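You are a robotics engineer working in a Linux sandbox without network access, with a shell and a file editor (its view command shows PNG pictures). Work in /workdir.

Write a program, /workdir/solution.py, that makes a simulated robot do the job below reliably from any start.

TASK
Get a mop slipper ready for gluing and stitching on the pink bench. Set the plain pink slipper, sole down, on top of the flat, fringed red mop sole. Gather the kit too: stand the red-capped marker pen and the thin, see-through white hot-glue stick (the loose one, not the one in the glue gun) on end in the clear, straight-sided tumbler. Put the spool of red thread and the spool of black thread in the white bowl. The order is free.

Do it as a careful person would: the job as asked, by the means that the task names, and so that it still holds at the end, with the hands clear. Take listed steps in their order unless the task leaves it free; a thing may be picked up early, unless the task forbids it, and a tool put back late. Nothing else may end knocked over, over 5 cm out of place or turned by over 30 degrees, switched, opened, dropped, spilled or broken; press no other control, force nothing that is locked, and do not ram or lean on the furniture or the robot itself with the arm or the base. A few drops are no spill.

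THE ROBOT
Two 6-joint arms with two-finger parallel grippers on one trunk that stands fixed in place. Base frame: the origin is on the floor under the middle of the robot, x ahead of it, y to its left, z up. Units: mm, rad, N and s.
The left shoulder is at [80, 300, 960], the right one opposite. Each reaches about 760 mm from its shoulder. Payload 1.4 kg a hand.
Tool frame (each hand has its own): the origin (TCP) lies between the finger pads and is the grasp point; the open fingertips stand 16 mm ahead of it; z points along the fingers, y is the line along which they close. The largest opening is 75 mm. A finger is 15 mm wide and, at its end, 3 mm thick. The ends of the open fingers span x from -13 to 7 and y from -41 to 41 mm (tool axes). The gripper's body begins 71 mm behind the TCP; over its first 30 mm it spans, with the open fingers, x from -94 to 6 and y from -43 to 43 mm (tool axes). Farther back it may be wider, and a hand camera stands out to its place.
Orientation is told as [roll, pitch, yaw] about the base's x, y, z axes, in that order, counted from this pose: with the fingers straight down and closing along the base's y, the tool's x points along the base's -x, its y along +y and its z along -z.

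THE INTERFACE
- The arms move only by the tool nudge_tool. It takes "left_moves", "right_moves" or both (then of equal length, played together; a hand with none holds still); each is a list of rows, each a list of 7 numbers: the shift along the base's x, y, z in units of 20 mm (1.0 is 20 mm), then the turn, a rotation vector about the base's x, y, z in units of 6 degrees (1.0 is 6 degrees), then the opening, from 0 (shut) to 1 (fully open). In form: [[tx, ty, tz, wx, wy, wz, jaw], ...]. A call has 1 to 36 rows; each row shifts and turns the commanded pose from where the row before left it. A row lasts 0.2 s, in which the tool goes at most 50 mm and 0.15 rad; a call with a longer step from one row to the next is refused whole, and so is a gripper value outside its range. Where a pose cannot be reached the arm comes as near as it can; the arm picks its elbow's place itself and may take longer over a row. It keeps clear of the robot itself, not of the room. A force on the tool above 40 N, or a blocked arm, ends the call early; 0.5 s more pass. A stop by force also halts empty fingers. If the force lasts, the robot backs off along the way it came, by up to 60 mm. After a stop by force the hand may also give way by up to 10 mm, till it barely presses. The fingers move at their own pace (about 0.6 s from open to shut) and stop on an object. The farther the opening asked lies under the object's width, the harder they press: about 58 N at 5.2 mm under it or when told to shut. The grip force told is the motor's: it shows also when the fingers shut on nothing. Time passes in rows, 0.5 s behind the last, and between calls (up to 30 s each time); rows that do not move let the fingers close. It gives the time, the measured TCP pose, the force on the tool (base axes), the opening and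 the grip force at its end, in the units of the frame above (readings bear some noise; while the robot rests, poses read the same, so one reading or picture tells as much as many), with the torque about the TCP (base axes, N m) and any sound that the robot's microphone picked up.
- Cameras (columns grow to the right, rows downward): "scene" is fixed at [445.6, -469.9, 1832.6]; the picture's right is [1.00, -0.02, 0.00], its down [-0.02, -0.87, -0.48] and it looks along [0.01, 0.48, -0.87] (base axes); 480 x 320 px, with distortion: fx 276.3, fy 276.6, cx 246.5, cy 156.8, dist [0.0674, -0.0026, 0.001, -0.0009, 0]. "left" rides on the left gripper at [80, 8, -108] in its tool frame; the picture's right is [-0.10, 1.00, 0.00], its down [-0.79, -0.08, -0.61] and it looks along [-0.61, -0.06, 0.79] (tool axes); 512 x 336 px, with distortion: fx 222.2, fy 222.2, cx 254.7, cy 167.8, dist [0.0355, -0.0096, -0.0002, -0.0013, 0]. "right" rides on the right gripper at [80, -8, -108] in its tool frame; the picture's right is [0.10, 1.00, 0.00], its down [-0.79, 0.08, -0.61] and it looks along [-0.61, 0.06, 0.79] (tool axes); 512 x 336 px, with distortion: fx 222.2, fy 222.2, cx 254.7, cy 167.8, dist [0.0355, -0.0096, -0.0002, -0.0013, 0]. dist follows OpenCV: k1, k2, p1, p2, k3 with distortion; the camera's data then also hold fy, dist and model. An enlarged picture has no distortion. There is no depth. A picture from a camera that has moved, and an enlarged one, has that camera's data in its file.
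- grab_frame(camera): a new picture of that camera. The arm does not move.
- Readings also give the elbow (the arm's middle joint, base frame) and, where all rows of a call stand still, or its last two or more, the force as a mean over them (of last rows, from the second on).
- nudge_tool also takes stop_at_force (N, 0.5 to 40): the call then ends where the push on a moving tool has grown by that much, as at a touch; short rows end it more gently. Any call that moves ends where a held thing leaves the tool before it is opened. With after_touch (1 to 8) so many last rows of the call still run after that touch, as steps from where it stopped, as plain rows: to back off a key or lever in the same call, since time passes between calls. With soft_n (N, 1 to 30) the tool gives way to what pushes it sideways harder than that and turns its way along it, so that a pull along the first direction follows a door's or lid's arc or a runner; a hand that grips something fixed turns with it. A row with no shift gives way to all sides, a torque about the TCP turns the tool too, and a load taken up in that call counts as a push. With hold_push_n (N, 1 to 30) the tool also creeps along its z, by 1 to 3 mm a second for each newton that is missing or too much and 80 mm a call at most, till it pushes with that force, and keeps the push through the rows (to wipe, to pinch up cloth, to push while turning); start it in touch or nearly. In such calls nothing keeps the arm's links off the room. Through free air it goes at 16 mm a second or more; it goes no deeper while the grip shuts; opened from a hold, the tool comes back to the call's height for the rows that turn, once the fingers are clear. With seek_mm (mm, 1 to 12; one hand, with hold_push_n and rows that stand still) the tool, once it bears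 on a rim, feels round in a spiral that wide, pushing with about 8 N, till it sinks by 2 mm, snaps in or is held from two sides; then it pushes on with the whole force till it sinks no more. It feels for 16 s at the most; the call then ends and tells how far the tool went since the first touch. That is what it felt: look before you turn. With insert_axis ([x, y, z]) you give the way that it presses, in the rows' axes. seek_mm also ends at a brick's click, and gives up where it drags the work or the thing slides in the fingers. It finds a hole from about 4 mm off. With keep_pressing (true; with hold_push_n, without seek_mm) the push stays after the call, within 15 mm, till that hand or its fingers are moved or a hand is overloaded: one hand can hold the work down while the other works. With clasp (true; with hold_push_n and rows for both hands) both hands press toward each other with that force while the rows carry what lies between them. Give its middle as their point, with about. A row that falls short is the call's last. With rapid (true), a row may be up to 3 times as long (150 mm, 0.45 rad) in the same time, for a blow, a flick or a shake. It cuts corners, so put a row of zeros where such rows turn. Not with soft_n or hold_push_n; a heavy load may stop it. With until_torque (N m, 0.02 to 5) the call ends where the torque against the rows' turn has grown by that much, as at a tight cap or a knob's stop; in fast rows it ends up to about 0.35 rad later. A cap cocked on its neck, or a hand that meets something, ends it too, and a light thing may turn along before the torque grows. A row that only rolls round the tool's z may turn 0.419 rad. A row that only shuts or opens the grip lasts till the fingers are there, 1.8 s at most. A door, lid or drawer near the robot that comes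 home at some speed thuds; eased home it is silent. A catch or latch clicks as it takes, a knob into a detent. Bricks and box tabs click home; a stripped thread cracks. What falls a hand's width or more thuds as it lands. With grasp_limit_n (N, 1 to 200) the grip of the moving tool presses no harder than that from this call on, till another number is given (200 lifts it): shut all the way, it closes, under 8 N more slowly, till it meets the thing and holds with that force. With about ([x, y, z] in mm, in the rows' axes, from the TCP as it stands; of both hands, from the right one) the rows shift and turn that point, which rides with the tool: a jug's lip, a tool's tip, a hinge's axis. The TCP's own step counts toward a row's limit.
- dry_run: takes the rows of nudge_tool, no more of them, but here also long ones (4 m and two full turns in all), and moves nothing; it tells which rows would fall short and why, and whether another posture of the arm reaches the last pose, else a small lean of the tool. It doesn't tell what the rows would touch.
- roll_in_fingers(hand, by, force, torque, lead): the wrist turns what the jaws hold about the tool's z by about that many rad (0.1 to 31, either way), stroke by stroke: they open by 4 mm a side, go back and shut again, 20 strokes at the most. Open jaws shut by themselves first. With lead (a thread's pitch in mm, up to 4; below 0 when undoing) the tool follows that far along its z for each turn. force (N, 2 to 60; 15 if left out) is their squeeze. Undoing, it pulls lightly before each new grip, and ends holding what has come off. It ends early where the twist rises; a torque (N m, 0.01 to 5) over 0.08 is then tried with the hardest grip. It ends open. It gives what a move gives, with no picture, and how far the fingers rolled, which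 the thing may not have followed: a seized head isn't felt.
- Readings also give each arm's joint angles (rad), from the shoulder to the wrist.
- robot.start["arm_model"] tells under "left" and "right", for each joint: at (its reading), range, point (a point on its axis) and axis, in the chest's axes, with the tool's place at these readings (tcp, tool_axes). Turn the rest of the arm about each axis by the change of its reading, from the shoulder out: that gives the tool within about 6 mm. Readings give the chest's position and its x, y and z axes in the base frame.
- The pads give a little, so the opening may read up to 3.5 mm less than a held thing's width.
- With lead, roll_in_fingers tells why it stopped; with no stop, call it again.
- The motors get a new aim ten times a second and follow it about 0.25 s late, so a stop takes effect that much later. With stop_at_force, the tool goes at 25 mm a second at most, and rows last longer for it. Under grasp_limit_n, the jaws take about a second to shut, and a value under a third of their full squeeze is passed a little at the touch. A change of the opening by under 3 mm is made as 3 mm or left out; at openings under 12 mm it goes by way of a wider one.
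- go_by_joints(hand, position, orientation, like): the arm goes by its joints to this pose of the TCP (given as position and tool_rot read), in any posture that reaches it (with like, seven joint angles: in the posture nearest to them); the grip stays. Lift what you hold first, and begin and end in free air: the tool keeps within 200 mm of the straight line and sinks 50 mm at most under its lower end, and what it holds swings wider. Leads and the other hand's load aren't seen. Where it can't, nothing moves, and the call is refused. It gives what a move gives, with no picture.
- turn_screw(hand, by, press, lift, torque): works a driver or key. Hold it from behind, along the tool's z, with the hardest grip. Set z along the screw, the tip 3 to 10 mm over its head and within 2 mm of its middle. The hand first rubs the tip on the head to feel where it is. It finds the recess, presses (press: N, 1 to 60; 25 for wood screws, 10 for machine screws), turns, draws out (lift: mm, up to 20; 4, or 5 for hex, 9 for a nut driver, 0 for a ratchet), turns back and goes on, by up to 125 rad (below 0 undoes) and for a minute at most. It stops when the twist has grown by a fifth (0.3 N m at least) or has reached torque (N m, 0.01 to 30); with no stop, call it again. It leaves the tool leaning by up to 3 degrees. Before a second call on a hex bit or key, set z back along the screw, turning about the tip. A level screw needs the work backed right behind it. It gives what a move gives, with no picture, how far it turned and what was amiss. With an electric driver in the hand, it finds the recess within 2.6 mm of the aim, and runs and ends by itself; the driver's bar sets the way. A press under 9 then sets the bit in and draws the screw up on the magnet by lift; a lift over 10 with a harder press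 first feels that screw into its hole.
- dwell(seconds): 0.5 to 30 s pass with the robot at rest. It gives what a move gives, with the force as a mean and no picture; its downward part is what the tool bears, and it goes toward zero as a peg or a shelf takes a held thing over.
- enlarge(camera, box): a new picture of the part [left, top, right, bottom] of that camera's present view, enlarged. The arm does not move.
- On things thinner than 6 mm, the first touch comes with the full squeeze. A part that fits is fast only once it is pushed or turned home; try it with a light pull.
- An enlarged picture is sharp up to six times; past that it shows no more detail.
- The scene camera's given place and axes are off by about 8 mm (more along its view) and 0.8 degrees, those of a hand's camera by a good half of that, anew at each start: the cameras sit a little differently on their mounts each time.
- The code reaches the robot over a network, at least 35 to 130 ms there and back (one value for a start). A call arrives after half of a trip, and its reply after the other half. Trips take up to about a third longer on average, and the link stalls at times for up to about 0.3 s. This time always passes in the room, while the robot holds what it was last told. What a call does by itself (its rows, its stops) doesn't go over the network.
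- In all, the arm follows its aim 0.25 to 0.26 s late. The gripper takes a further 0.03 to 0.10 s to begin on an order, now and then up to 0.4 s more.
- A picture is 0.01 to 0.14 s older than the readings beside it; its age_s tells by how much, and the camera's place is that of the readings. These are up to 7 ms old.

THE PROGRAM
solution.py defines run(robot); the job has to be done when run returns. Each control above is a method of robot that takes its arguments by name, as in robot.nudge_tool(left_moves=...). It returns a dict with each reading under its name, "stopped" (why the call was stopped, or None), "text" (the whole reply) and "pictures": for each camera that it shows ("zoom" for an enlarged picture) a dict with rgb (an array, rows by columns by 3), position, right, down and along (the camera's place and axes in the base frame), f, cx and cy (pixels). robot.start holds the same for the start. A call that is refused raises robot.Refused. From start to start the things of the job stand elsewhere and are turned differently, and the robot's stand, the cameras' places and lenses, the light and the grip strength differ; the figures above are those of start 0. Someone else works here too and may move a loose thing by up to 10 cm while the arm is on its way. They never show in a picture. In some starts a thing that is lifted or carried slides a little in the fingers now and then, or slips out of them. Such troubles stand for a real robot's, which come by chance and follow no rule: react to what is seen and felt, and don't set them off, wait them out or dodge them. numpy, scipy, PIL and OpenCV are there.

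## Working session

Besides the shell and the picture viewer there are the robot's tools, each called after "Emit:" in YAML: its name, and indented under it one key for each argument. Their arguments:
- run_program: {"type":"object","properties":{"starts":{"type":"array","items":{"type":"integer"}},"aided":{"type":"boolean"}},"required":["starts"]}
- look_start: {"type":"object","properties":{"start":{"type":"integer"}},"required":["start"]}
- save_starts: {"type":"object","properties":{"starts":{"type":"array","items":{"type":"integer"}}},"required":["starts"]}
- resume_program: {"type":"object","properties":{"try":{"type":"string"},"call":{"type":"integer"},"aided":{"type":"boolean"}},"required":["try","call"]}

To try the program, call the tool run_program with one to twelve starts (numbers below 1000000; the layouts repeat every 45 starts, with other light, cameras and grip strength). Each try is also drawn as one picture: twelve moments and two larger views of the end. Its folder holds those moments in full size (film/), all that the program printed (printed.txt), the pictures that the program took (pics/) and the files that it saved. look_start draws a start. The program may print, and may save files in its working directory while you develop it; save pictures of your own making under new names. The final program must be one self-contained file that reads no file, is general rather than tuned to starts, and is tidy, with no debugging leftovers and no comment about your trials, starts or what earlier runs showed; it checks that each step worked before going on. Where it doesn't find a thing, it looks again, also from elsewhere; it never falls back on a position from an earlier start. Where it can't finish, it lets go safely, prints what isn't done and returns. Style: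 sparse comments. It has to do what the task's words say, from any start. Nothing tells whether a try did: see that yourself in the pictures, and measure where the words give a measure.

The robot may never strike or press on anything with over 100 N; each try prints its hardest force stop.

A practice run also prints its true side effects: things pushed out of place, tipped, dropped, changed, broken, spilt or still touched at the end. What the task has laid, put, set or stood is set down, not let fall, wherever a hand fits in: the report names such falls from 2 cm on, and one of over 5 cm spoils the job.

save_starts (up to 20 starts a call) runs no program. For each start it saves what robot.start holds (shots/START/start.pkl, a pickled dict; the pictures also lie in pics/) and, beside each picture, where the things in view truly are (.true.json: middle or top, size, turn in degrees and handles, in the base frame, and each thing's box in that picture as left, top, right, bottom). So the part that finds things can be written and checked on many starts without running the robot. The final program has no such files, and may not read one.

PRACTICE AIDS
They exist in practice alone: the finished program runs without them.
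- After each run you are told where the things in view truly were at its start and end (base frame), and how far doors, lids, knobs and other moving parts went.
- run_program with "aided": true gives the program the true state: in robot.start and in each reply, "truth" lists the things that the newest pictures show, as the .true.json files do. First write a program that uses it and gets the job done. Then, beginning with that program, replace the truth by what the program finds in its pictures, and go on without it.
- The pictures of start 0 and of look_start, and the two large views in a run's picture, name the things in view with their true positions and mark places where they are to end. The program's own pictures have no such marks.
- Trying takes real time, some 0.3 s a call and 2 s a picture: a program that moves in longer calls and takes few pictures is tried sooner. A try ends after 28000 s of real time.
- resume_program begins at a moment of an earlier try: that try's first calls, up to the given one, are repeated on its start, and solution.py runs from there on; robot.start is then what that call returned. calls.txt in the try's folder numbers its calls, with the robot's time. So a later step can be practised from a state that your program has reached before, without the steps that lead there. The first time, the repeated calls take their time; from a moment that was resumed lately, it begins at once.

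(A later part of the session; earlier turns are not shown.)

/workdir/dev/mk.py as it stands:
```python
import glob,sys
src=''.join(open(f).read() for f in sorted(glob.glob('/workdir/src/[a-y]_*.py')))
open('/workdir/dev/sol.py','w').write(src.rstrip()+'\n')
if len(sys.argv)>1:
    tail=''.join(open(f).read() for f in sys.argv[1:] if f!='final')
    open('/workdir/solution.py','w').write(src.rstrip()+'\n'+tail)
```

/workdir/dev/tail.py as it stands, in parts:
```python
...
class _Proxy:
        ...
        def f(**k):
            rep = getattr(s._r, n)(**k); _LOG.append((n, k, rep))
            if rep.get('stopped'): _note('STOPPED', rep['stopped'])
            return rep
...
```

Emit:
run_program:
  starts: [241,2026,2028,2030,2032,2034,2036,2038,2040,2042,2044,2046]
  aided: true

```text
start 241: the program ran to its end; ended at 462 s after 238 calls; force stops 0; side effects: none; picture: runs/026_start241/film.png
truly, at the start (base frame, mm): thread spool middle [713.0, -162.0, 821.0], turned -32.0 degrees; white bowl middle [535.0, 50.0, 831.0], turned 74.0 degrees; thread spool middle [675.0, -52.0, 821.0], turned -13.0 degrees; glue stick middle [480.0, -151.0, 803.0], turned 72.0 degrees; tumbler middle [633.0, -165.0, 855.0], turned 89.0 degrees; marker pen middle [594.0, -356.0, 809.0], turned -165.0 degrees; right-foot plain slipper middle [600.0, 211.0, 834.0], turned 0.0 degrees; mop sole middle [537.0, 448.0, 808.0], turned -89.0 degrees; craft drawer middle [670.0, 300.0, 673.0], slid to 0.0 (shut 0.0, open 340.0); mending drawer middle [670.0, -233.0, 673.0], slid to 0.0 (shut 0.0, open 340.0)
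truly, at the end (base frame, mm): thread spool middle [521.0, 46.0, 821.0], turned 128.0 degrees; white bowl middle [535.0, 50.0, 831.0], turned 74.0 degrees; thread spool middle [552.0, 64.0, 828.0], turned 11.0 degrees; tumbler middle [633.0, -165.0, 855.0], turned 89.0 degrees; marker pen middle [630.0, -179.0, 876.0], turned -80.0 degrees; right-foot plain slipper middle [536.0, 451.0, 850.0], turned 88.0 degrees; mop sole middle [537.0, 448.0, 808.0], turned -89.0 degrees
truly, parts that move: craft drawer slides from 0 (shut) to 340 (open) mm: 0 at the start, 0 to 0 on the way, 0 at the end; mending drawer slides from 0 (shut) to 340 (open) mm: 0 at the start, 0 to 0 on the way, 0 at the end; glue gun trigger slides from 0 (shut) to 14 (open) mm: -0 at the start, -0 to -0 on the way, -0 at the end; glue gun switch slides from 0 (shut) to 12 (open) mm: 0 at the start, 0 to 0 on the way, 0 at the end; loaded glue stick slides from 0 (shut) to 80 (open) mm: 0 at the start, 0 to 0 on the way, 0 at the end

start 2026: the program ran to its end; ended at 342 s after 203 calls; force stops 0; side effects: none; picture: runs/026_start2026/film.png
truly, at the start (base frame, mm): thread spool middle [730.0, -237.0, 821.0], turned -134.0 degrees; white bowl middle [583.0, -58.0, 831.0], turned -86.0 degrees; thread spool middle [619.0, -237.0, 821.0], turned -105.0 degrees; glue stick middle [523.0, -211.0, 803.0], turned 150.0 degrees; tumbler middle [624.0, -368.0, 855.0], turned -164.0 degrees; marker pen middle [508.0, -399.0, 809.0], turned 127.0 degrees; right-foot plain slipper middle [600.0, 111.0, 834.0], turned 0.0 degrees; mop sole middle [681.0, 343.0, 808.0], turned -162.0 degrees; mending drawer middle [670.0, -333.0, 673.0], slid to 0.0 (shut 0.0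, open 340.0); craft drawer middle [670.0, 200.0, 673.0], slid to 0.0 (shut 0.0, open 340.0)
truly, at the end (base frame, mm): thread spool middle [596.0, -49.0, 828.0], turned -125.0 degrees; white bowl middle [583.0, -58.0, 831.0], turned -86.0 degrees; thread spool middle [565.0, -67.0, 828.0], turned -86.0 degrees; glue stick middle [636.0, -362.0, 856.0], turned -128.0 degrees; tumbler middle [624.0, -368.0, 855.0], turned -164.0 degrees; marker pen middle [617.0, -362.0, 877.0], turned 1.0 degrees; right-foot plain slipper middle [677.0, 343.0, 850.0], turned 18.0 degrees; mop sole middle [681.0, 342.0, 808.0], turned -162.0 degrees
truly, parts that move: mending drawer slides from 0 (shut) to 340 (open) mm: 0 at the start, 0 to 0 on the way, 0 at the end; craft drawer slides from 0 (shut) to 340 (open) mm: 0 at the start, 0 to 0 on the way, 0 at the end; glue gun trigger slides from 0 (shut) to 14 (open) mm: -0 at the start, -0 to -0 on the way, -0 at the end; glue gun switch slides from 0 (shut) to 12 (open) mm: 0 at the start, 0 to 0 on the way, 0 at the end; loaded glue stick slides from 0 (shut) to 80 (open) mm: 0 at the start, 0 to 0 on the way, 0 at the end

start 2028: the program ran to its end; ended at 379 s after 211 calls; force stops 0; side effects: none; picture: runs/026_start2028/film.png
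truly, at the start (base frame, mm): thread spool middle [672.0, -73.0, 821.0], turned -13.0 degrees; white bowl middle [518.0, 38.0, 831.0], turned 170.0 degrees; thread spool middle [521.0, -202.0, 821.0], turned 106.0 degrees; glue stick middle [603.0, -177.0, 803.0], turned 108.0 degrees; tumbler middle [686.0, -191.0, 855.0], turned -34.0 degrees; marker pen middle [529.0, -299.0, 809.0], turned -28.0 degrees; right-foot plain slipper middle [577.0, 202.0, 834.0], turned -178.0 degrees; mop sole middle [617.0, 423.0, 808.0], turned 31.0 degrees; craft drawer middle [670.0, 300.0, 673.0], slid to 0.0 (shut 0.0, open 340.0); mending drawer middle [670.0, -233.0, 673.0], slid to 0.0 (shut 0.0, open 340.0)
truly, at the end (base frame, mm): thread spool middle [533.0, 44.0, 828.0], turned 2.0 degrees; white bowl middle [518.0, 38.0, 831.0], turned 170.0 degrees; thread spool middle [504.0, 27.0, 828.0], turned 130.0 degrees; glue stick middle [669.0, -180.0, 858.0], turned 155.0 degrees; tumbler middle [686.0, -191.0, 855.0], turned -34.0 degrees; marker pen middle [689.0, -201.0, 877.0], turned 66.0 degrees; right-foot plain slipper middle [618.0, 418.0, 850.0], turned -149.0 degrees; mop sole middle [617.0, 423.0, 808.0], turned 31.0 degrees
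truly, parts that move: craft drawer slides from 0 (shut) to 340 (open) mm: 0 at the start, 0 to 0 on the way, 0 at the end; mending drawer slides from 0 (shut) to 340 (open) mm: 0 at the start, 0 to 0 on the way, 0 at the end; glue gun trigger slides from 0 (shut) to 14 (open) mm: -0 at the start, -0 to -0 on the way, -0 at the end; loaded glue stick slides from 0 (shut) to 80 (open) mm: 0 at the start, 0 to 0 on the way, 0 at the end

start 2030: the program ran to its end; ended at 306 s after 179 calls; force stops 0; side effects: none; picture: runs/026_start2030/film.png
truly, at the start (base frame, mm): thread spool middle [754.0, -139.0, 821.0], turned 37.0 degrees; white bowl middle [597.0, -22.0, 831.0], turned 89.0 degrees; thread spool middle [635.0, -253.0, 821.0], turned 178.0 degrees; glue stick middle [490.0, -116.0, 803.0], turned 1.0 degrees; tumbler middle [732.0, -218.0, 855.0], turned -83.0 degrees; marker pen middle [502.0, -349.0, 809.0], turned 5.0 degrees; right-foot plain slipper middle [557.0, 144.0, 834.0], turned -1.0 degrees; mop sole middle [752.0, 342.0, 808.0], turned -170.0 degrees; mending drawer middle [670.0, -283.0, 673.0], slid to 0.0 (shut 0.0, open 340.0); craft drawer middle [670.0, 250.0, 673.0], slid to 0.0 (shut 0.0, open 340.0)
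truly, at the end (base frame, mm): thread spool middle [609.0, -2.0, 828.0], turned 57.0 degrees; white bowl middle [597.0, -22.0, 831.0], turned 89.0 degrees; thread spool middle [582.0, -29.0, 828.0], turned -162.0 degrees; tumbler middle [732.0, -218.0, 855.0], turned -83.0 degrees; marker pen middle [732.0, -229.0, 877.0], turned -38.0 degrees; right-foot plain slipper middle [749.0, 343.0, 850.0], turned 10.0 degrees; mop sole middle [752.0, 342.0, 808.0], turned -170.0 degrees
truly, parts that move: mending drawer slides from 0 (shut) to 340 (open) mm: 0 at the start, 0 to 0 on the way, 0 at the end; craft drawer slides from 0 (shut) to 340 (open) mm: 0 at the start, 0 to 0 on the way, 0 at the end; glue gun trigger slides from 0 (shut) to 14 (open) mm: -0 at the start, -0 to -0 on the way, -0 at the end; glue gun switch slides from 0 (shut) to 12 (open) mm: 0 at the start, 0 to 0 on the way, 0 at the end; loaded glue stick slides from 0 (shut) to 80 (open) mm: 0 at the start, 0 to 0 on the way, 0 at the end

start 2032: the program ran to its end; ended at 335 s after 199 calls; force stops 0; side effects: none; picture: runs/026_start2032/film.png
truly, at the start (base frame, mm): thread spool middle [711.0, 0.0, 821.0], turned -50.0 degrees; white bowl middle [562.0, 42.0, 831.0], turned -93.0 degrees; thread spool middle [626.0, -176.0, 821.0], turned 39.0 degrees; glue stick middle [538.0, -98.0, 803.0], turned 138.0 degrees; tumbler middle [545.0, -228.0, 855.0], turned 60.0 degrees; marker pen middle [500.0, -337.0, 809.0], turned 152.0 degrees; right-foot plain slipper middle [614.0, 215.0, 834.0], turned 3.0 degrees; mop sole middle [583.0, 484.0, 808.0], turned -179.0 degrees; craft drawer middle [670.0, 300.0, 673.0], slid to 0.0 (shut 0.0, open 340.0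); mending drawer middle [670.0, -233.0, 673.0], slid to 0.0 (shut 0.0, open 340.0)
truly, at the end (base frame, mm): thread spool middle [584.0, 43.0, 828.0], turned -43.0 degrees; white bowl middle [562.0, 42.0, 831.0], turned -93.0 degrees; thread spool middle [542.0, 43.0, 828.0], turned 80.0 degrees; glue stick middle [554.0, -222.0, 855.0], turned 78.0 degrees; tumbler middle [545.0, -228.0, 855.0], turned 60.0 degrees; marker pen middle [542.0, -213.0, 876.0], turned -106.0 degrees; right-foot plain slipper middle [584.0, 482.0, 850.0], turned -1.0 degrees; mop sole middle [583.0, 484.0, 808.0], turned -179.0 degrees
truly, parts that move: craft drawer slides from 0 (shut) to 340 (open) mm: 0 at the start, 0 to 0 on the way, 0 at the end; mending drawer slides from 0 (shut) to 340 (open) mm: 0 at the start, 0 to 0 on the way, 0 at the end; glue gun trigger slides from 0 (shut) to 14 (open) mm: -0 at the start, -0 to -0 on the way, -0 at the end; glue gun switch slides from 0 (shut) to 12 (open) mm: 0 at the start, 0 to 0 on the way, 0 at the end

start 2034: the program ran to its end; ended at 346 s after 197 calls; force stops 0; side effects: none; picture: runs/026_start2034/film.png
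truly, at the start (base frame, mm): thread spool middle [756.0, -96.0, 821.0], turned 135.0 degrees; white bowl middle [710.0, 33.0, 831.0], turned -159.0 degrees; thread spool middle [534.0, -147.0, 821.0], turned -25.0 degrees; glue stick middle [538.0, -43.0, 803.0], turned -68.0 degrees; tumbler middle [774.0, -225.0, 855.0], turned 124.0 degrees; marker pen middle [553.0, -372.0, 809.0], turned 63.0 degrees; right-foot plain slipper middle [733.0, 231.0, 834.0], turned 178.0 degrees; mop sole middle [742.0, 443.0, 808.0], turned -162.0 degrees; craft drawer middle [720.0, 300.0, 673.0], slid to 0.0 (shut 0.0, open 340.0); mending drawer middle [720.0, -233.0, 673.0], slid to 0.0 (shut 0.0, open 340.0)
truly, at the end (base frame, mm): thread spool middle [702.0, 44.0, 821.0], turned 156.0 degrees; white bowl middle [710.0, 33.0, 831.0], turned -159.0 degrees; thread spool middle [727.0, 25.0, 828.0], turned -2.0 degrees; tumbler middle [774.0, -225.0, 855.0], turned 124.0 degrees; marker pen middle [766.0, -218.0, 877.0], turned -31.0 degrees; right-foot plain slipper middle [746.0, 445.0, 850.0], turned -164.0 degrees; mop sole middle [737.0, 442.0, 808.0], turned -163.0 degrees
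truly, parts that move: craft drawer slides from 0 (shut) to 340 (open) mm: 0 at the start, 0 to 0 on the way, 0 at the end; mending drawer slides from 0 (shut) to 340 (open) mm: 0 at the start, 0 to 0 on the way, 0 at the end; glue gun trigger slides from 0 (shut) to 14 (open) mm: -0 at the start, -0 to -0 on the way, -0 at the end; glue gun switch slides from 0 (shut) to 12 (open) mm: 0 at the start, 0 to 0 on the way, 0 at the end; loaded glue stick slides from 0 (shut) to 80 (open) mm: 0 at the start, 0 to 0 on the way, 0 at the end

start 2036: the program ran to its end; ended at 325 s after 178 calls; force stops 0; side effects: none; picture: runs/026_start2036/film.png
truly, at the start (base frame, mm): thread spool middle [561.0, -92.0, 821.0], turned 169.0 degrees; white bowl middle [682.0, -22.0, 831.0], turned -105.0 degrees; thread spool middle [581.0, -158.0, 821.0], turned 134.0 degrees; glue stick middle [560.0, -252.0, 803.0], turned -61.0 degrees; tumbler middle [777.0, -187.0, 855.0], turned -178.0 degrees; marker pen middle [585.0, -393.0, 809.0], turned -38.0 degrees; right-foot plain slipper middle [650.0, 161.0, 834.0], turned 0.0 degrees; mop sole middle [698.0, 322.0, 808.0], turned 0.0 degrees; mending drawer middle [720.0, -283.0, 673.0], slid to 0.0 (shut 0.0, open 340.0); craft drawer middle [720.0, 250.0, 673.0], slid to 0.0 (shut 0.0, open 340.0)
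truly, at the end (base frame, mm): thread spool middle [703.0, -12.0, 828.0], turned 176.0 degrees; white bowl middle [682.0, -22.0, 831.0], turned -105.0 degrees; thread spool middle [674.0, -26.0, 828.0], turned 145.0 degrees; tumbler middle [777.0, -187.0, 855.0], turned -178.0 degrees; marker pen middle [792.0, -186.0, 876.0], turned -12.0 degrees; right-foot plain slipper middle [694.0, 323.0, 850.0], turned 0.0 degrees; mop sole middle [698.0, 321.0, 808.0], turned 0.0 degrees
truly, parts that move: mending drawer slides from 0 (shut) to 340 (open) mm: 0 at the start, 0 to 0 on the way, 0 at the end; craft drawer slides from 0 (shut) to 340 (open) mm: 0 at the start, 0 to 0 on the way, 0 at the end; glue gun trigger slides from 0 (shut) to 14 (open) mm: -0 at the start, -0 to -0 on the way, -0 at the end; loaded glue stick slides from 0 (shut) to 80 (open) mm: 0 at the start, 0 to 0 on the way, 0 at the end; glue gun switch slides from 0 (shut) to 12 (open) mm: 0 at the start, 0 to 0 on the way, 0 at the end

start 2038: the program ran to its end; ended at 343 s after 192 calls; force stops 0; side effects: none; picture: runs/026_start2038/film.png
truly, at the start (base frame, mm): thread spool middle [681.0, -102.0, 821.0], turned -164.0 degrees; white bowl middle [520.0, 0.0, 831.0], turned 161.0 degrees; thread spool middle [638.0, -165.0, 821.0], turned -73.0 degrees; glue stick middle [531.0, -269.0, 803.0], turned -117.0 degrees; tumbler middle [674.0, -308.0, 855.0], turned 3.0 degrees; marker pen middle [546.0, -399.0, 809.0], turned 28.0 degrees; right-foot plain slipper middle [600.0, 161.0, 834.0], turned 0.0 degrees; mop sole middle [586.0, 398.0, 808.0], turned -159.0 degrees; mending drawer middle [670.0, -283.0, 673.0], slid to 0.0 (shut 0.0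, open 340.0); craft drawer middle [670.0, 250.0, 673.0], slid to 0.0 (shut 0.0, open 340.0)
truly, at the end (base frame, mm): thread spool middle [534.0, 6.0, 828.0], turned -148.0 degrees; white bowl middle [520.0, 0.0, 831.0], turned 161.0 degrees; thread spool middle [503.0, 1.0, 828.0], turned -93.0 degrees; glue stick middle [688.0, -309.0, 857.0], turned 23.0 degrees; tumbler middle [674.0, -308.0, 855.0], turned 3.0 degrees; marker pen middle [658.0, -300.0, 876.0], turned -2.0 degrees; right-foot plain slipper middle [586.0, 394.0, 850.0], turned 19.0 degrees; mop sole middle [587.0, 399.0, 808.0], turned -160.0 degrees
truly, parts that move: mending drawer slides from 0 (shut) to 340 (open) mm: 0 at the start, 0 to 0 on the way, 0 at the end; craft drawer slides from 0 (shut) to 340 (open) mm: 0 at the start, 0 to 0 on the way, 0 at the end; glue gun trigger slides from 0 (shut) to 14 (open) mm: -0 at the start, -0 to -0 on the way, -0 at the end; glue gun switch slides from 0 (shut) to 12 (open) mm: 0 at the start, 0 to 0 on the way, 0 at the end; loaded glue stick slides from 0 (shut) to 80 (open) mm: 0 at the start, 0 to 0 on the way, 0 at the end

start 2040: the program ran to its end; ended at 325 s after 183 calls; force stops 0; side effects: none; picture: runs/026_start2040/film.png
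truly, at the start (base frame, mm): thread spool middle [580.0, -217.0, 821.0], turned 37.0 degrees; white bowl middle [557.0, -17.0, 831.0], turned 92.0 degrees; thread spool middle [693.0, -146.0, 821.0], turned 117.0 degrees; glue stick middle [482.0, -205.0, 803.0], turned 108.0 degrees; tumbler middle [628.0, -365.0, 855.0], turned -103.0 degrees; marker pen middle [506.0, -373.0, 809.0], turned -113.0 degrees; right-foot plain slipper middle [647.0, 168.0, 834.0], turned 8.0 degrees; mop sole middle [762.0, 360.0, 808.0], turned 2.0 degrees; mending drawer middle [670.0, -283.0, 673.0], slid to 0.0 (shut 0.0, open 340.0); craft drawer middle [670.0, 250.0, 673.0], slid to 0.0 (shut 0.0, open 340.0)
truly, at the end (base frame, mm): thread spool middle [574.0, -8.0, 828.0], turned 57.0 degrees; white bowl middle [557.0, -17.0, 831.0], turned 92.0 degrees; thread spool middle [537.0, -28.0, 828.0], turned 133.0 degrees; tumbler middle [628.0, -365.0, 855.0], turned -102.0 degrees; marker pen middle [624.0, -355.0, 877.0], turned 30.0 degrees; right-foot plain slipper middle [756.0, 361.0, 850.0], turned 3.0 degrees; mop sole middle [762.0, 360.0, 808.0], turned 2.0 degrees
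truly, parts that move: mending drawer slides from 0 (shut) to 340 (open) mm: 0 at the start, 0 to 0 on the way, 0 at the end; craft drawer slides from 0 (shut) to 340 (open) mm: 0 at the start, 0 to 0 on the way, 0 at the end; glue gun trigger slides from 0 (shut) to 14 (open) mm: -0 at the start, -0 to -0 on the way, -0 at the end; loaded glue stick slides from 0 (shut) to 80 (open) mm: 0 at the start, 0 to 0 on the way, 0 at the end; glue gun switch slides from 0 (shut) to 12 (open) mm: 0 at the start, 0 to 0 on the way, 0 at the end

start 2042: the program ran to its end; ended at 330 s after 192 calls; force stops 0; side effects: none; picture: runs/026_start2042/film.png
truly, at the start (base frame, mm): thread spool middle [658.0, -107.0, 821.0], turned 2.0 degrees; white bowl middle [532.0, -90.0, 831.0], turned -164.0 degrees; thread spool middle [576.0, -226.0, 821.0], turned 123.0 degrees; glue stick middle [558.0, -314.0, 803.0], turned 81.0 degrees; tumbler middle [726.0, -295.0, 855.0], turned 114.0 degrees; marker pen middle [632.0, -350.0, 809.0], turned -73.0 degrees; right-foot plain slipper middle [576.0, 118.0, 834.0], turned 0.0 degrees; mop sole middle [663.0, 282.0, 808.0], turned 6.0 degrees; mending drawer middle [670.0, -333.0, 673.0], slid to 0.0 (shut 0.0, open 340.0); craft drawer middle [670.0, 200.0, 673.0], slid to 0.0 (shut 0.0, open 340.0)
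truly, at the end (base frame, mm): thread spool middle [548.0, -81.0, 828.0], turned 19.0 degrees; white bowl middle [532.0, -90.0, 831.0], turned -164.0 degrees; thread spool middle [515.0, -98.0, 828.0], turned 139.0 degrees; tumbler middle [726.0, -295.0, 855.0], turned 114.0 degrees; marker pen middle [722.0, -299.0, 877.0], turned -31.0 degrees; right-foot plain slipper middle [658.0, 290.0, 850.0], turned 6.0 degrees; mop sole middle [663.0, 282.0, 808.0], turned 6.0 degrees
truly, parts that move: mending drawer slides from 0 (shut) to 340 (open) mm: 0 at the start, 0 to 0 on the way, 0 at the end; craft drawer slides from 0 (shut) to 340 (open) mm: 0 at the start, 0 to 0 on the way, 0 at the end; glue gun trigger slides from 0 (shut) to 14 (open) mm: -0 at the start, -0 to -0 on the way, -0 at the end; glue gun switch slides from 0 (shut) to 12 (open) mm: 0 at the start, 0 to 0 on the way, 0 at the end; loaded glue stick slides from 0 (shut) to 80 (open) mm: 0 at the start, 0 to 0 on the way, 0 at the end

start 2044: the program ran to its end; ended at 322 s after 188 calls; force stops 0; side effects: none; picture: runs/026_start2044/film.png
truly, at the start (base frame, mm): thread spool middle [726.0, -212.0, 821.0], turned 29.0 degrees; white bowl middle [530.0, -37.0, 831.0], turned 162.0 degrees; thread spool middle [656.0, -68.0, 821.0], turned -70.0 degrees; glue stick middle [544.0, -188.0, 803.0], turned 1.0 degrees; tumbler middle [697.0, -353.0, 855.0], turned 30.0 degrees; marker pen middle [516.0, -289.0, 809.0], turned 129.0 degrees; right-foot plain slipper middle [659.0, 132.0, 834.0], turned -5.0 degrees; mop sole middle [676.0, 380.0, 808.0], turned -160.0 degrees; mending drawer middle [670.0, -283.0, 673.0], slid to 0.0 (shut 0.0, open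 340.0); craft drawer middle [670.0, 250.0, 673.0], slid to 0.0 (shut 0.0, open 340.0)
truly, at the end (base frame, mm): thread spool middle [547.0, -30.0, 828.0], turned 51.0 degrees; white bowl middle [530.0, -37.0, 831.0], turned 162.0 degrees; thread spool middle [519.0, -48.0, 828.0], turned -32.0 degrees; glue stick middle [706.0, -345.0, 856.0], turned 66.0 degrees; tumbler middle [697.0, -353.0, 855.0], turned 31.0 degrees; marker pen middle [688.0, -349.0, 877.0], turned -32.0 degrees; right-foot plain slipper middle [668.0, 373.0, 850.0], turned 24.0 degrees; mop sole middle [676.0, 380.0, 808.0], turned -160.0 degrees
truly, parts that move: mending drawer slides from 0 (shut) to 340 (open) mm: 0 at the start, 0 to 0 on the way, 0 at the end; craft drawer slides from 0 (shut) to 340 (open) mm: 0 at the start, 0 to 0 on the way, 0 at the end; glue gun trigger slides from 0 (shut) to 14 (open) mm: -0 at the start, -0 to -0 on the way, -0 at the end; glue gun switch slides from 0 (shut) to 12 (open) mm: 0 at the start, 0 to 0 on the way, 0 at the end; loaded glue stick slides from 0 (shut) to 80 (open) mm: 0 at the start, 0 to 0 on the way, 0 at the end

start 2046: the program ran to its end; ended at 323 s after 190 calls; force stops 0; side effects: none; picture: runs/026_start2046/film.png
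truly, at the start (base frame, mm): thread spool middle [718.0, -213.0, 821.0], turned 26.0 degrees; white bowl middle [643.0, -30.0, 831.0], turned 165.0 degrees; thread spool middle [554.0, -279.0, 821.0], turned 38.0 degrees; glue stick middle [464.0, -162.0, 803.0], turned 98.0 degrees; tumbler middle [684.0, -317.0, 855.0], turned 151.0 degrees; marker pen middle [559.0, -400.0, 809.0], turned 138.0 degrees; right-foot plain slipper middle [611.0, 150.0, 834.0], turned 1.0 degrees; mop sole middle [626.0, 356.0, 808.0], turned 7.0 degrees; mending drawer middle [670.0, -283.0, 673.0], slid to 0.0 (shut 0.0, open 340.0); craft drawer middle [670.0, 250.0, 673.0], slid to 0.0 (shut 0.0, open 340.0)
truly, at the end (base frame, mm): thread spool middle [657.0, -26.0, 828.0], turned 68.0 degrees; white bowl middle [643.0, -30.0, 831.0], turned 165.0 degrees; thread spool middle [624.0, -40.0, 828.0], turned 60.0 degrees; tumbler middle [684.0, -317.0, 855.0], turned 151.0 degrees; marker pen middle [692.0, -304.0, 876.0], turned -161.0 degrees; right-foot plain slipper middle [623.0, 352.0, 850.0], turned 5.0 degrees; mop sole middle [628.0, 356.0, 808.0], turned 7.0 degrees
truly, parts that move: mending drawer slides from 0 (shut) to 340 (open) mm: 0 at the start, 0 to 0 on the way, 0 at the end; craft drawer slides from 0 (shut) to 340 (open) mm: 0 at the start, 0 to 0 on the way, 0 at the end; glue gun trigger slides from 0 (shut) to 14 (open) mm: -0 at the start, -0 to -0 on the way, -0 at the end; glue gun switch slides from 0 (shut) to 12 (open) mm: 0 at the start, 0 to 0 on the way, 0 at the end; loaded glue stick slides from 0 (shut) to 80 (open) mm: 0 at the start, 0 to 0 on the way, 0 at the end
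```

```bash
cd /workdir/dev && python3 s.py 026
```

```text
026_start241   OK  | sl  3/ 177/0 sp 15/90 sp 22/ 0 ma 14/75/7 gl? | t460 cpu 110   
026_start2026  OK  | sl  4/-180/0 sp 16/ 0 sp 20/ 0 ma  9/90/9 gl 13/83/8 | t339 cpu 91   
026_start2028  OK  | sl  5/-180/0 sp 16/ 0 sp 18/ 0 ma 10/90/9 gl 20/101/8 | t376 cpu 85   
026_start2030  OK  | sl  3/-180/0 sp 23/ 0 sp 17/ 0 ma 11/90/9 gl? | t302 cpu 73   
026_start2032  OK  | sl  2/ 178/0 sp 22/ 0 sp 20/ 0 ma 15/75/8 gl 11/92/8 | t331 cpu 105   
026_start2034  OK  | sl  9/  -1/0 sp 14/90 sp 19/ 0 ma 11/90/9 gl? | t342 cpu 85  ['the marker has moved'] 
026_start2036  OK  | sl  4/   0/0 sp 23/ 0 sp  9/ 0 ma 15/76/8 gl? | t320 cpu 97   
026_start2038  OK  | sl  5/ 179/0 sp 15/ 0 sp 17/ 0 ma 18/96/7 gl 14/79/8 | t340 cpu 92   
026_start2040  OK  | sl  6/   1/0 sp 19/ 0 sp 23/ 0 ma 11/91/9 gl? | t321 cpu 74   
026_start2042  OK  | sl  9/   0/0 sp 18/ 0 sp 19/ 0 ma  6/90/9 gl? | t326 cpu 94   
026_start2044  OK  | sl 11/-176/0 sp 18/ 0 sp 16/ 0 ma 10/90/9 gl 12/69/8 | t319 cpu 111   
026_start2046  OK  | sl  6/  -2/0 sp 15/ 0 sp 21/ 0 ma 15/74/8 gl? | t319 cpu 80   
```

```bash
cd /workdir/runs/026_start2030 && ls pics | tail -12; ls film; tail -8 calls.txt | cut -c1-200; cat printed.txt
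```

```text
203_zoom.json
203_zoom.png
204_zoom.json
204_zoom.png
205_zoom.json
205_zoom.png
206_zoom.json
206_zoom.png
207_zoom.json
207_zoom.png
208_scene.json
208_scene.png
00_0s.png
01_42s.png
02_61s.png
03_77s.png
04_95s.png
05_112s.png
06_139s.png
07_163s.png
08_193s.png
09_235s.png
10_284s.png
11_306s.png
172 302.3 s nudge_tool
173 302.4 s enlarge
174 303.8 s enlarge
175 303.9 s enlarge
176 304.0 s enlarge
177 304.1 s enlarge
178 304.7 s enlarge
179 306.1 s grab_frame
```

```bash
cd /workdir/dev && cat > f.py <<'E'
"""tile of the program's last close-ups (mop, bowl, tumbler) for each try of a run"""
import sys,glob,cv2,numpy as np
rows=[]
D=sorted(glob.glob('/workdir/runs/%s_*'%sys.argv[1]),key=lambda d:int(d.split('start')[-1]))
for d in D:
    Z=sorted(glob.glob(d+'/pics/*_zoom.png'),key=lambda f:int(f.split('/')[-1].split('_')[0]))[-5:]
    ims=[cv2.imread(Z[k]) for k in (0,2,4)]
    ims=[cv2.resize(ims[0][:,80:400],(190,190),interpolation=cv2.INTER_AREA),cv2.resize(ims[1][70:250,150:330],(190,190)),cv2.resize(ims[2][80:270,145:335],(190,190))]
    im=np.hstack(ims);cv2.putText(im,d.split('start')[-1],(3,16),0,.6,(255,255,0),2);rows.append(im)
rows+=[rows[0]*0]*(len(rows)%2)
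cv2.imwrite('a.png',np.vstack([np.hstack(rows[i:i+2]) for i in range(0,len(rows),2)]))
E
python3 f.py 026
```

```text
(no output)
```

View /workdir/dev/a.png

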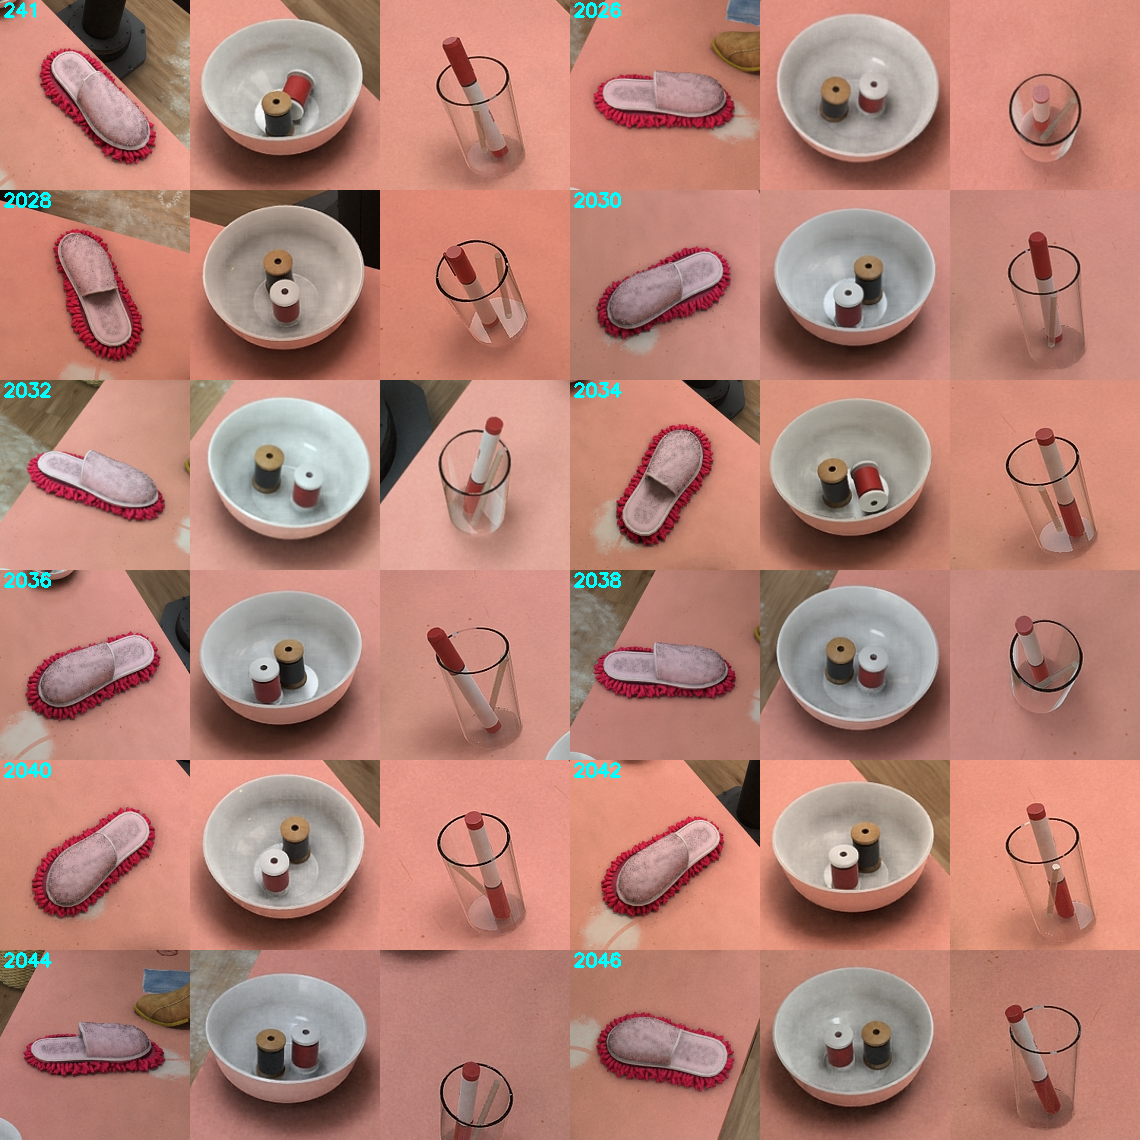

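```bash
cd /workdir/dev && python3 mk.py final && cd .. && python3 -c "import solution" && grep -n -E "open\(|pickle|truth|print\(" solution.py; grep -n '#' solution.py | cut -c1-170; wc solution.py; md5sum solution.py
```

```text
1624:            print(f'Not done: the {thing.name} is not in its place ({GOALS[thing.name]}).')
21:# ---------------------------------------------------------------- geometry and kinematics
154:# ---------------------------------------------------------------- shapes
156:# Colours as multiples of the bench's own.
194:    shadow = 0.0        # the contact shadow swallows edges lower than this
195:    steepness = 0.0     # the least slope of a line of sight along which the outline is sharp
307:# Outlines as (x, left edge, right edge), the toe toward +x.
335:# On end, the stick catches less light.
339:# ---------------------------------------------------------------- seeing
553:        self.proof = {'glue stick': .68, 'tumbler': .36}.get(name, .55)     # the support that a sighting needs
554:        self.known = False      # it lies in the open and its place is in the map
555:        self.stowed = None      # its pose in the bowl or the tumbler, from the middle of that vessel
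563:    # Per arm: six joint offsets, three more that show only at full stretch, a shift, and its camera's twist.
577:        self.front = 420.0      # the bench's near edge
783:        # The rim and the walls are left out, and so is the marker's lower half, which reflections hide.
830:# ---------------------------------------------------------------- moving
846:        self.jaw = self.opening = self.WIDEST   # the gap asked for, and the one before the last grip
847:        self.held = self.grip = None    # the thing in the fingers, and its pose in the tool's axes
889:            # Near full stretch, a millimetre of reach is degrees at the elbow.
929:# ---------------------------------------------------------------- planning
988:        self.favoured = None    # the pose that a plan under way keeps to, unless another is clearly better
999:        # The wrist's motor dips when the hand leans inward.
1055:            # The slipper has upright sides only at the back of its vamp.
1095:        # The first pen keeps to one side, and the second to where there is most room.
1203:        # The tips have to touch before the fingers' thicker backs do, or the thing tips and slips away.
1212:            # What is drawn falls behind the fingers.
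1227:            # The marker comes last, as it stands out of the tumbler.
1247:                # What is held may pivot between the pads on the way.
1262:# ---------------------------------------------------------------- the job
1265:    # Vantage points of the right hand (x, y, z, pitch, roll); the left hand's are mirrored.
1282:    # ---- looking
1422:    # ---- handling
1441:            # A doubt that a look from afar has once cleared up is put down to glare or a hidden view.
 1624 10279 82618 solution.py
0ce4a9fc27dd8b4454ac596d3d165e78  solution.py
```

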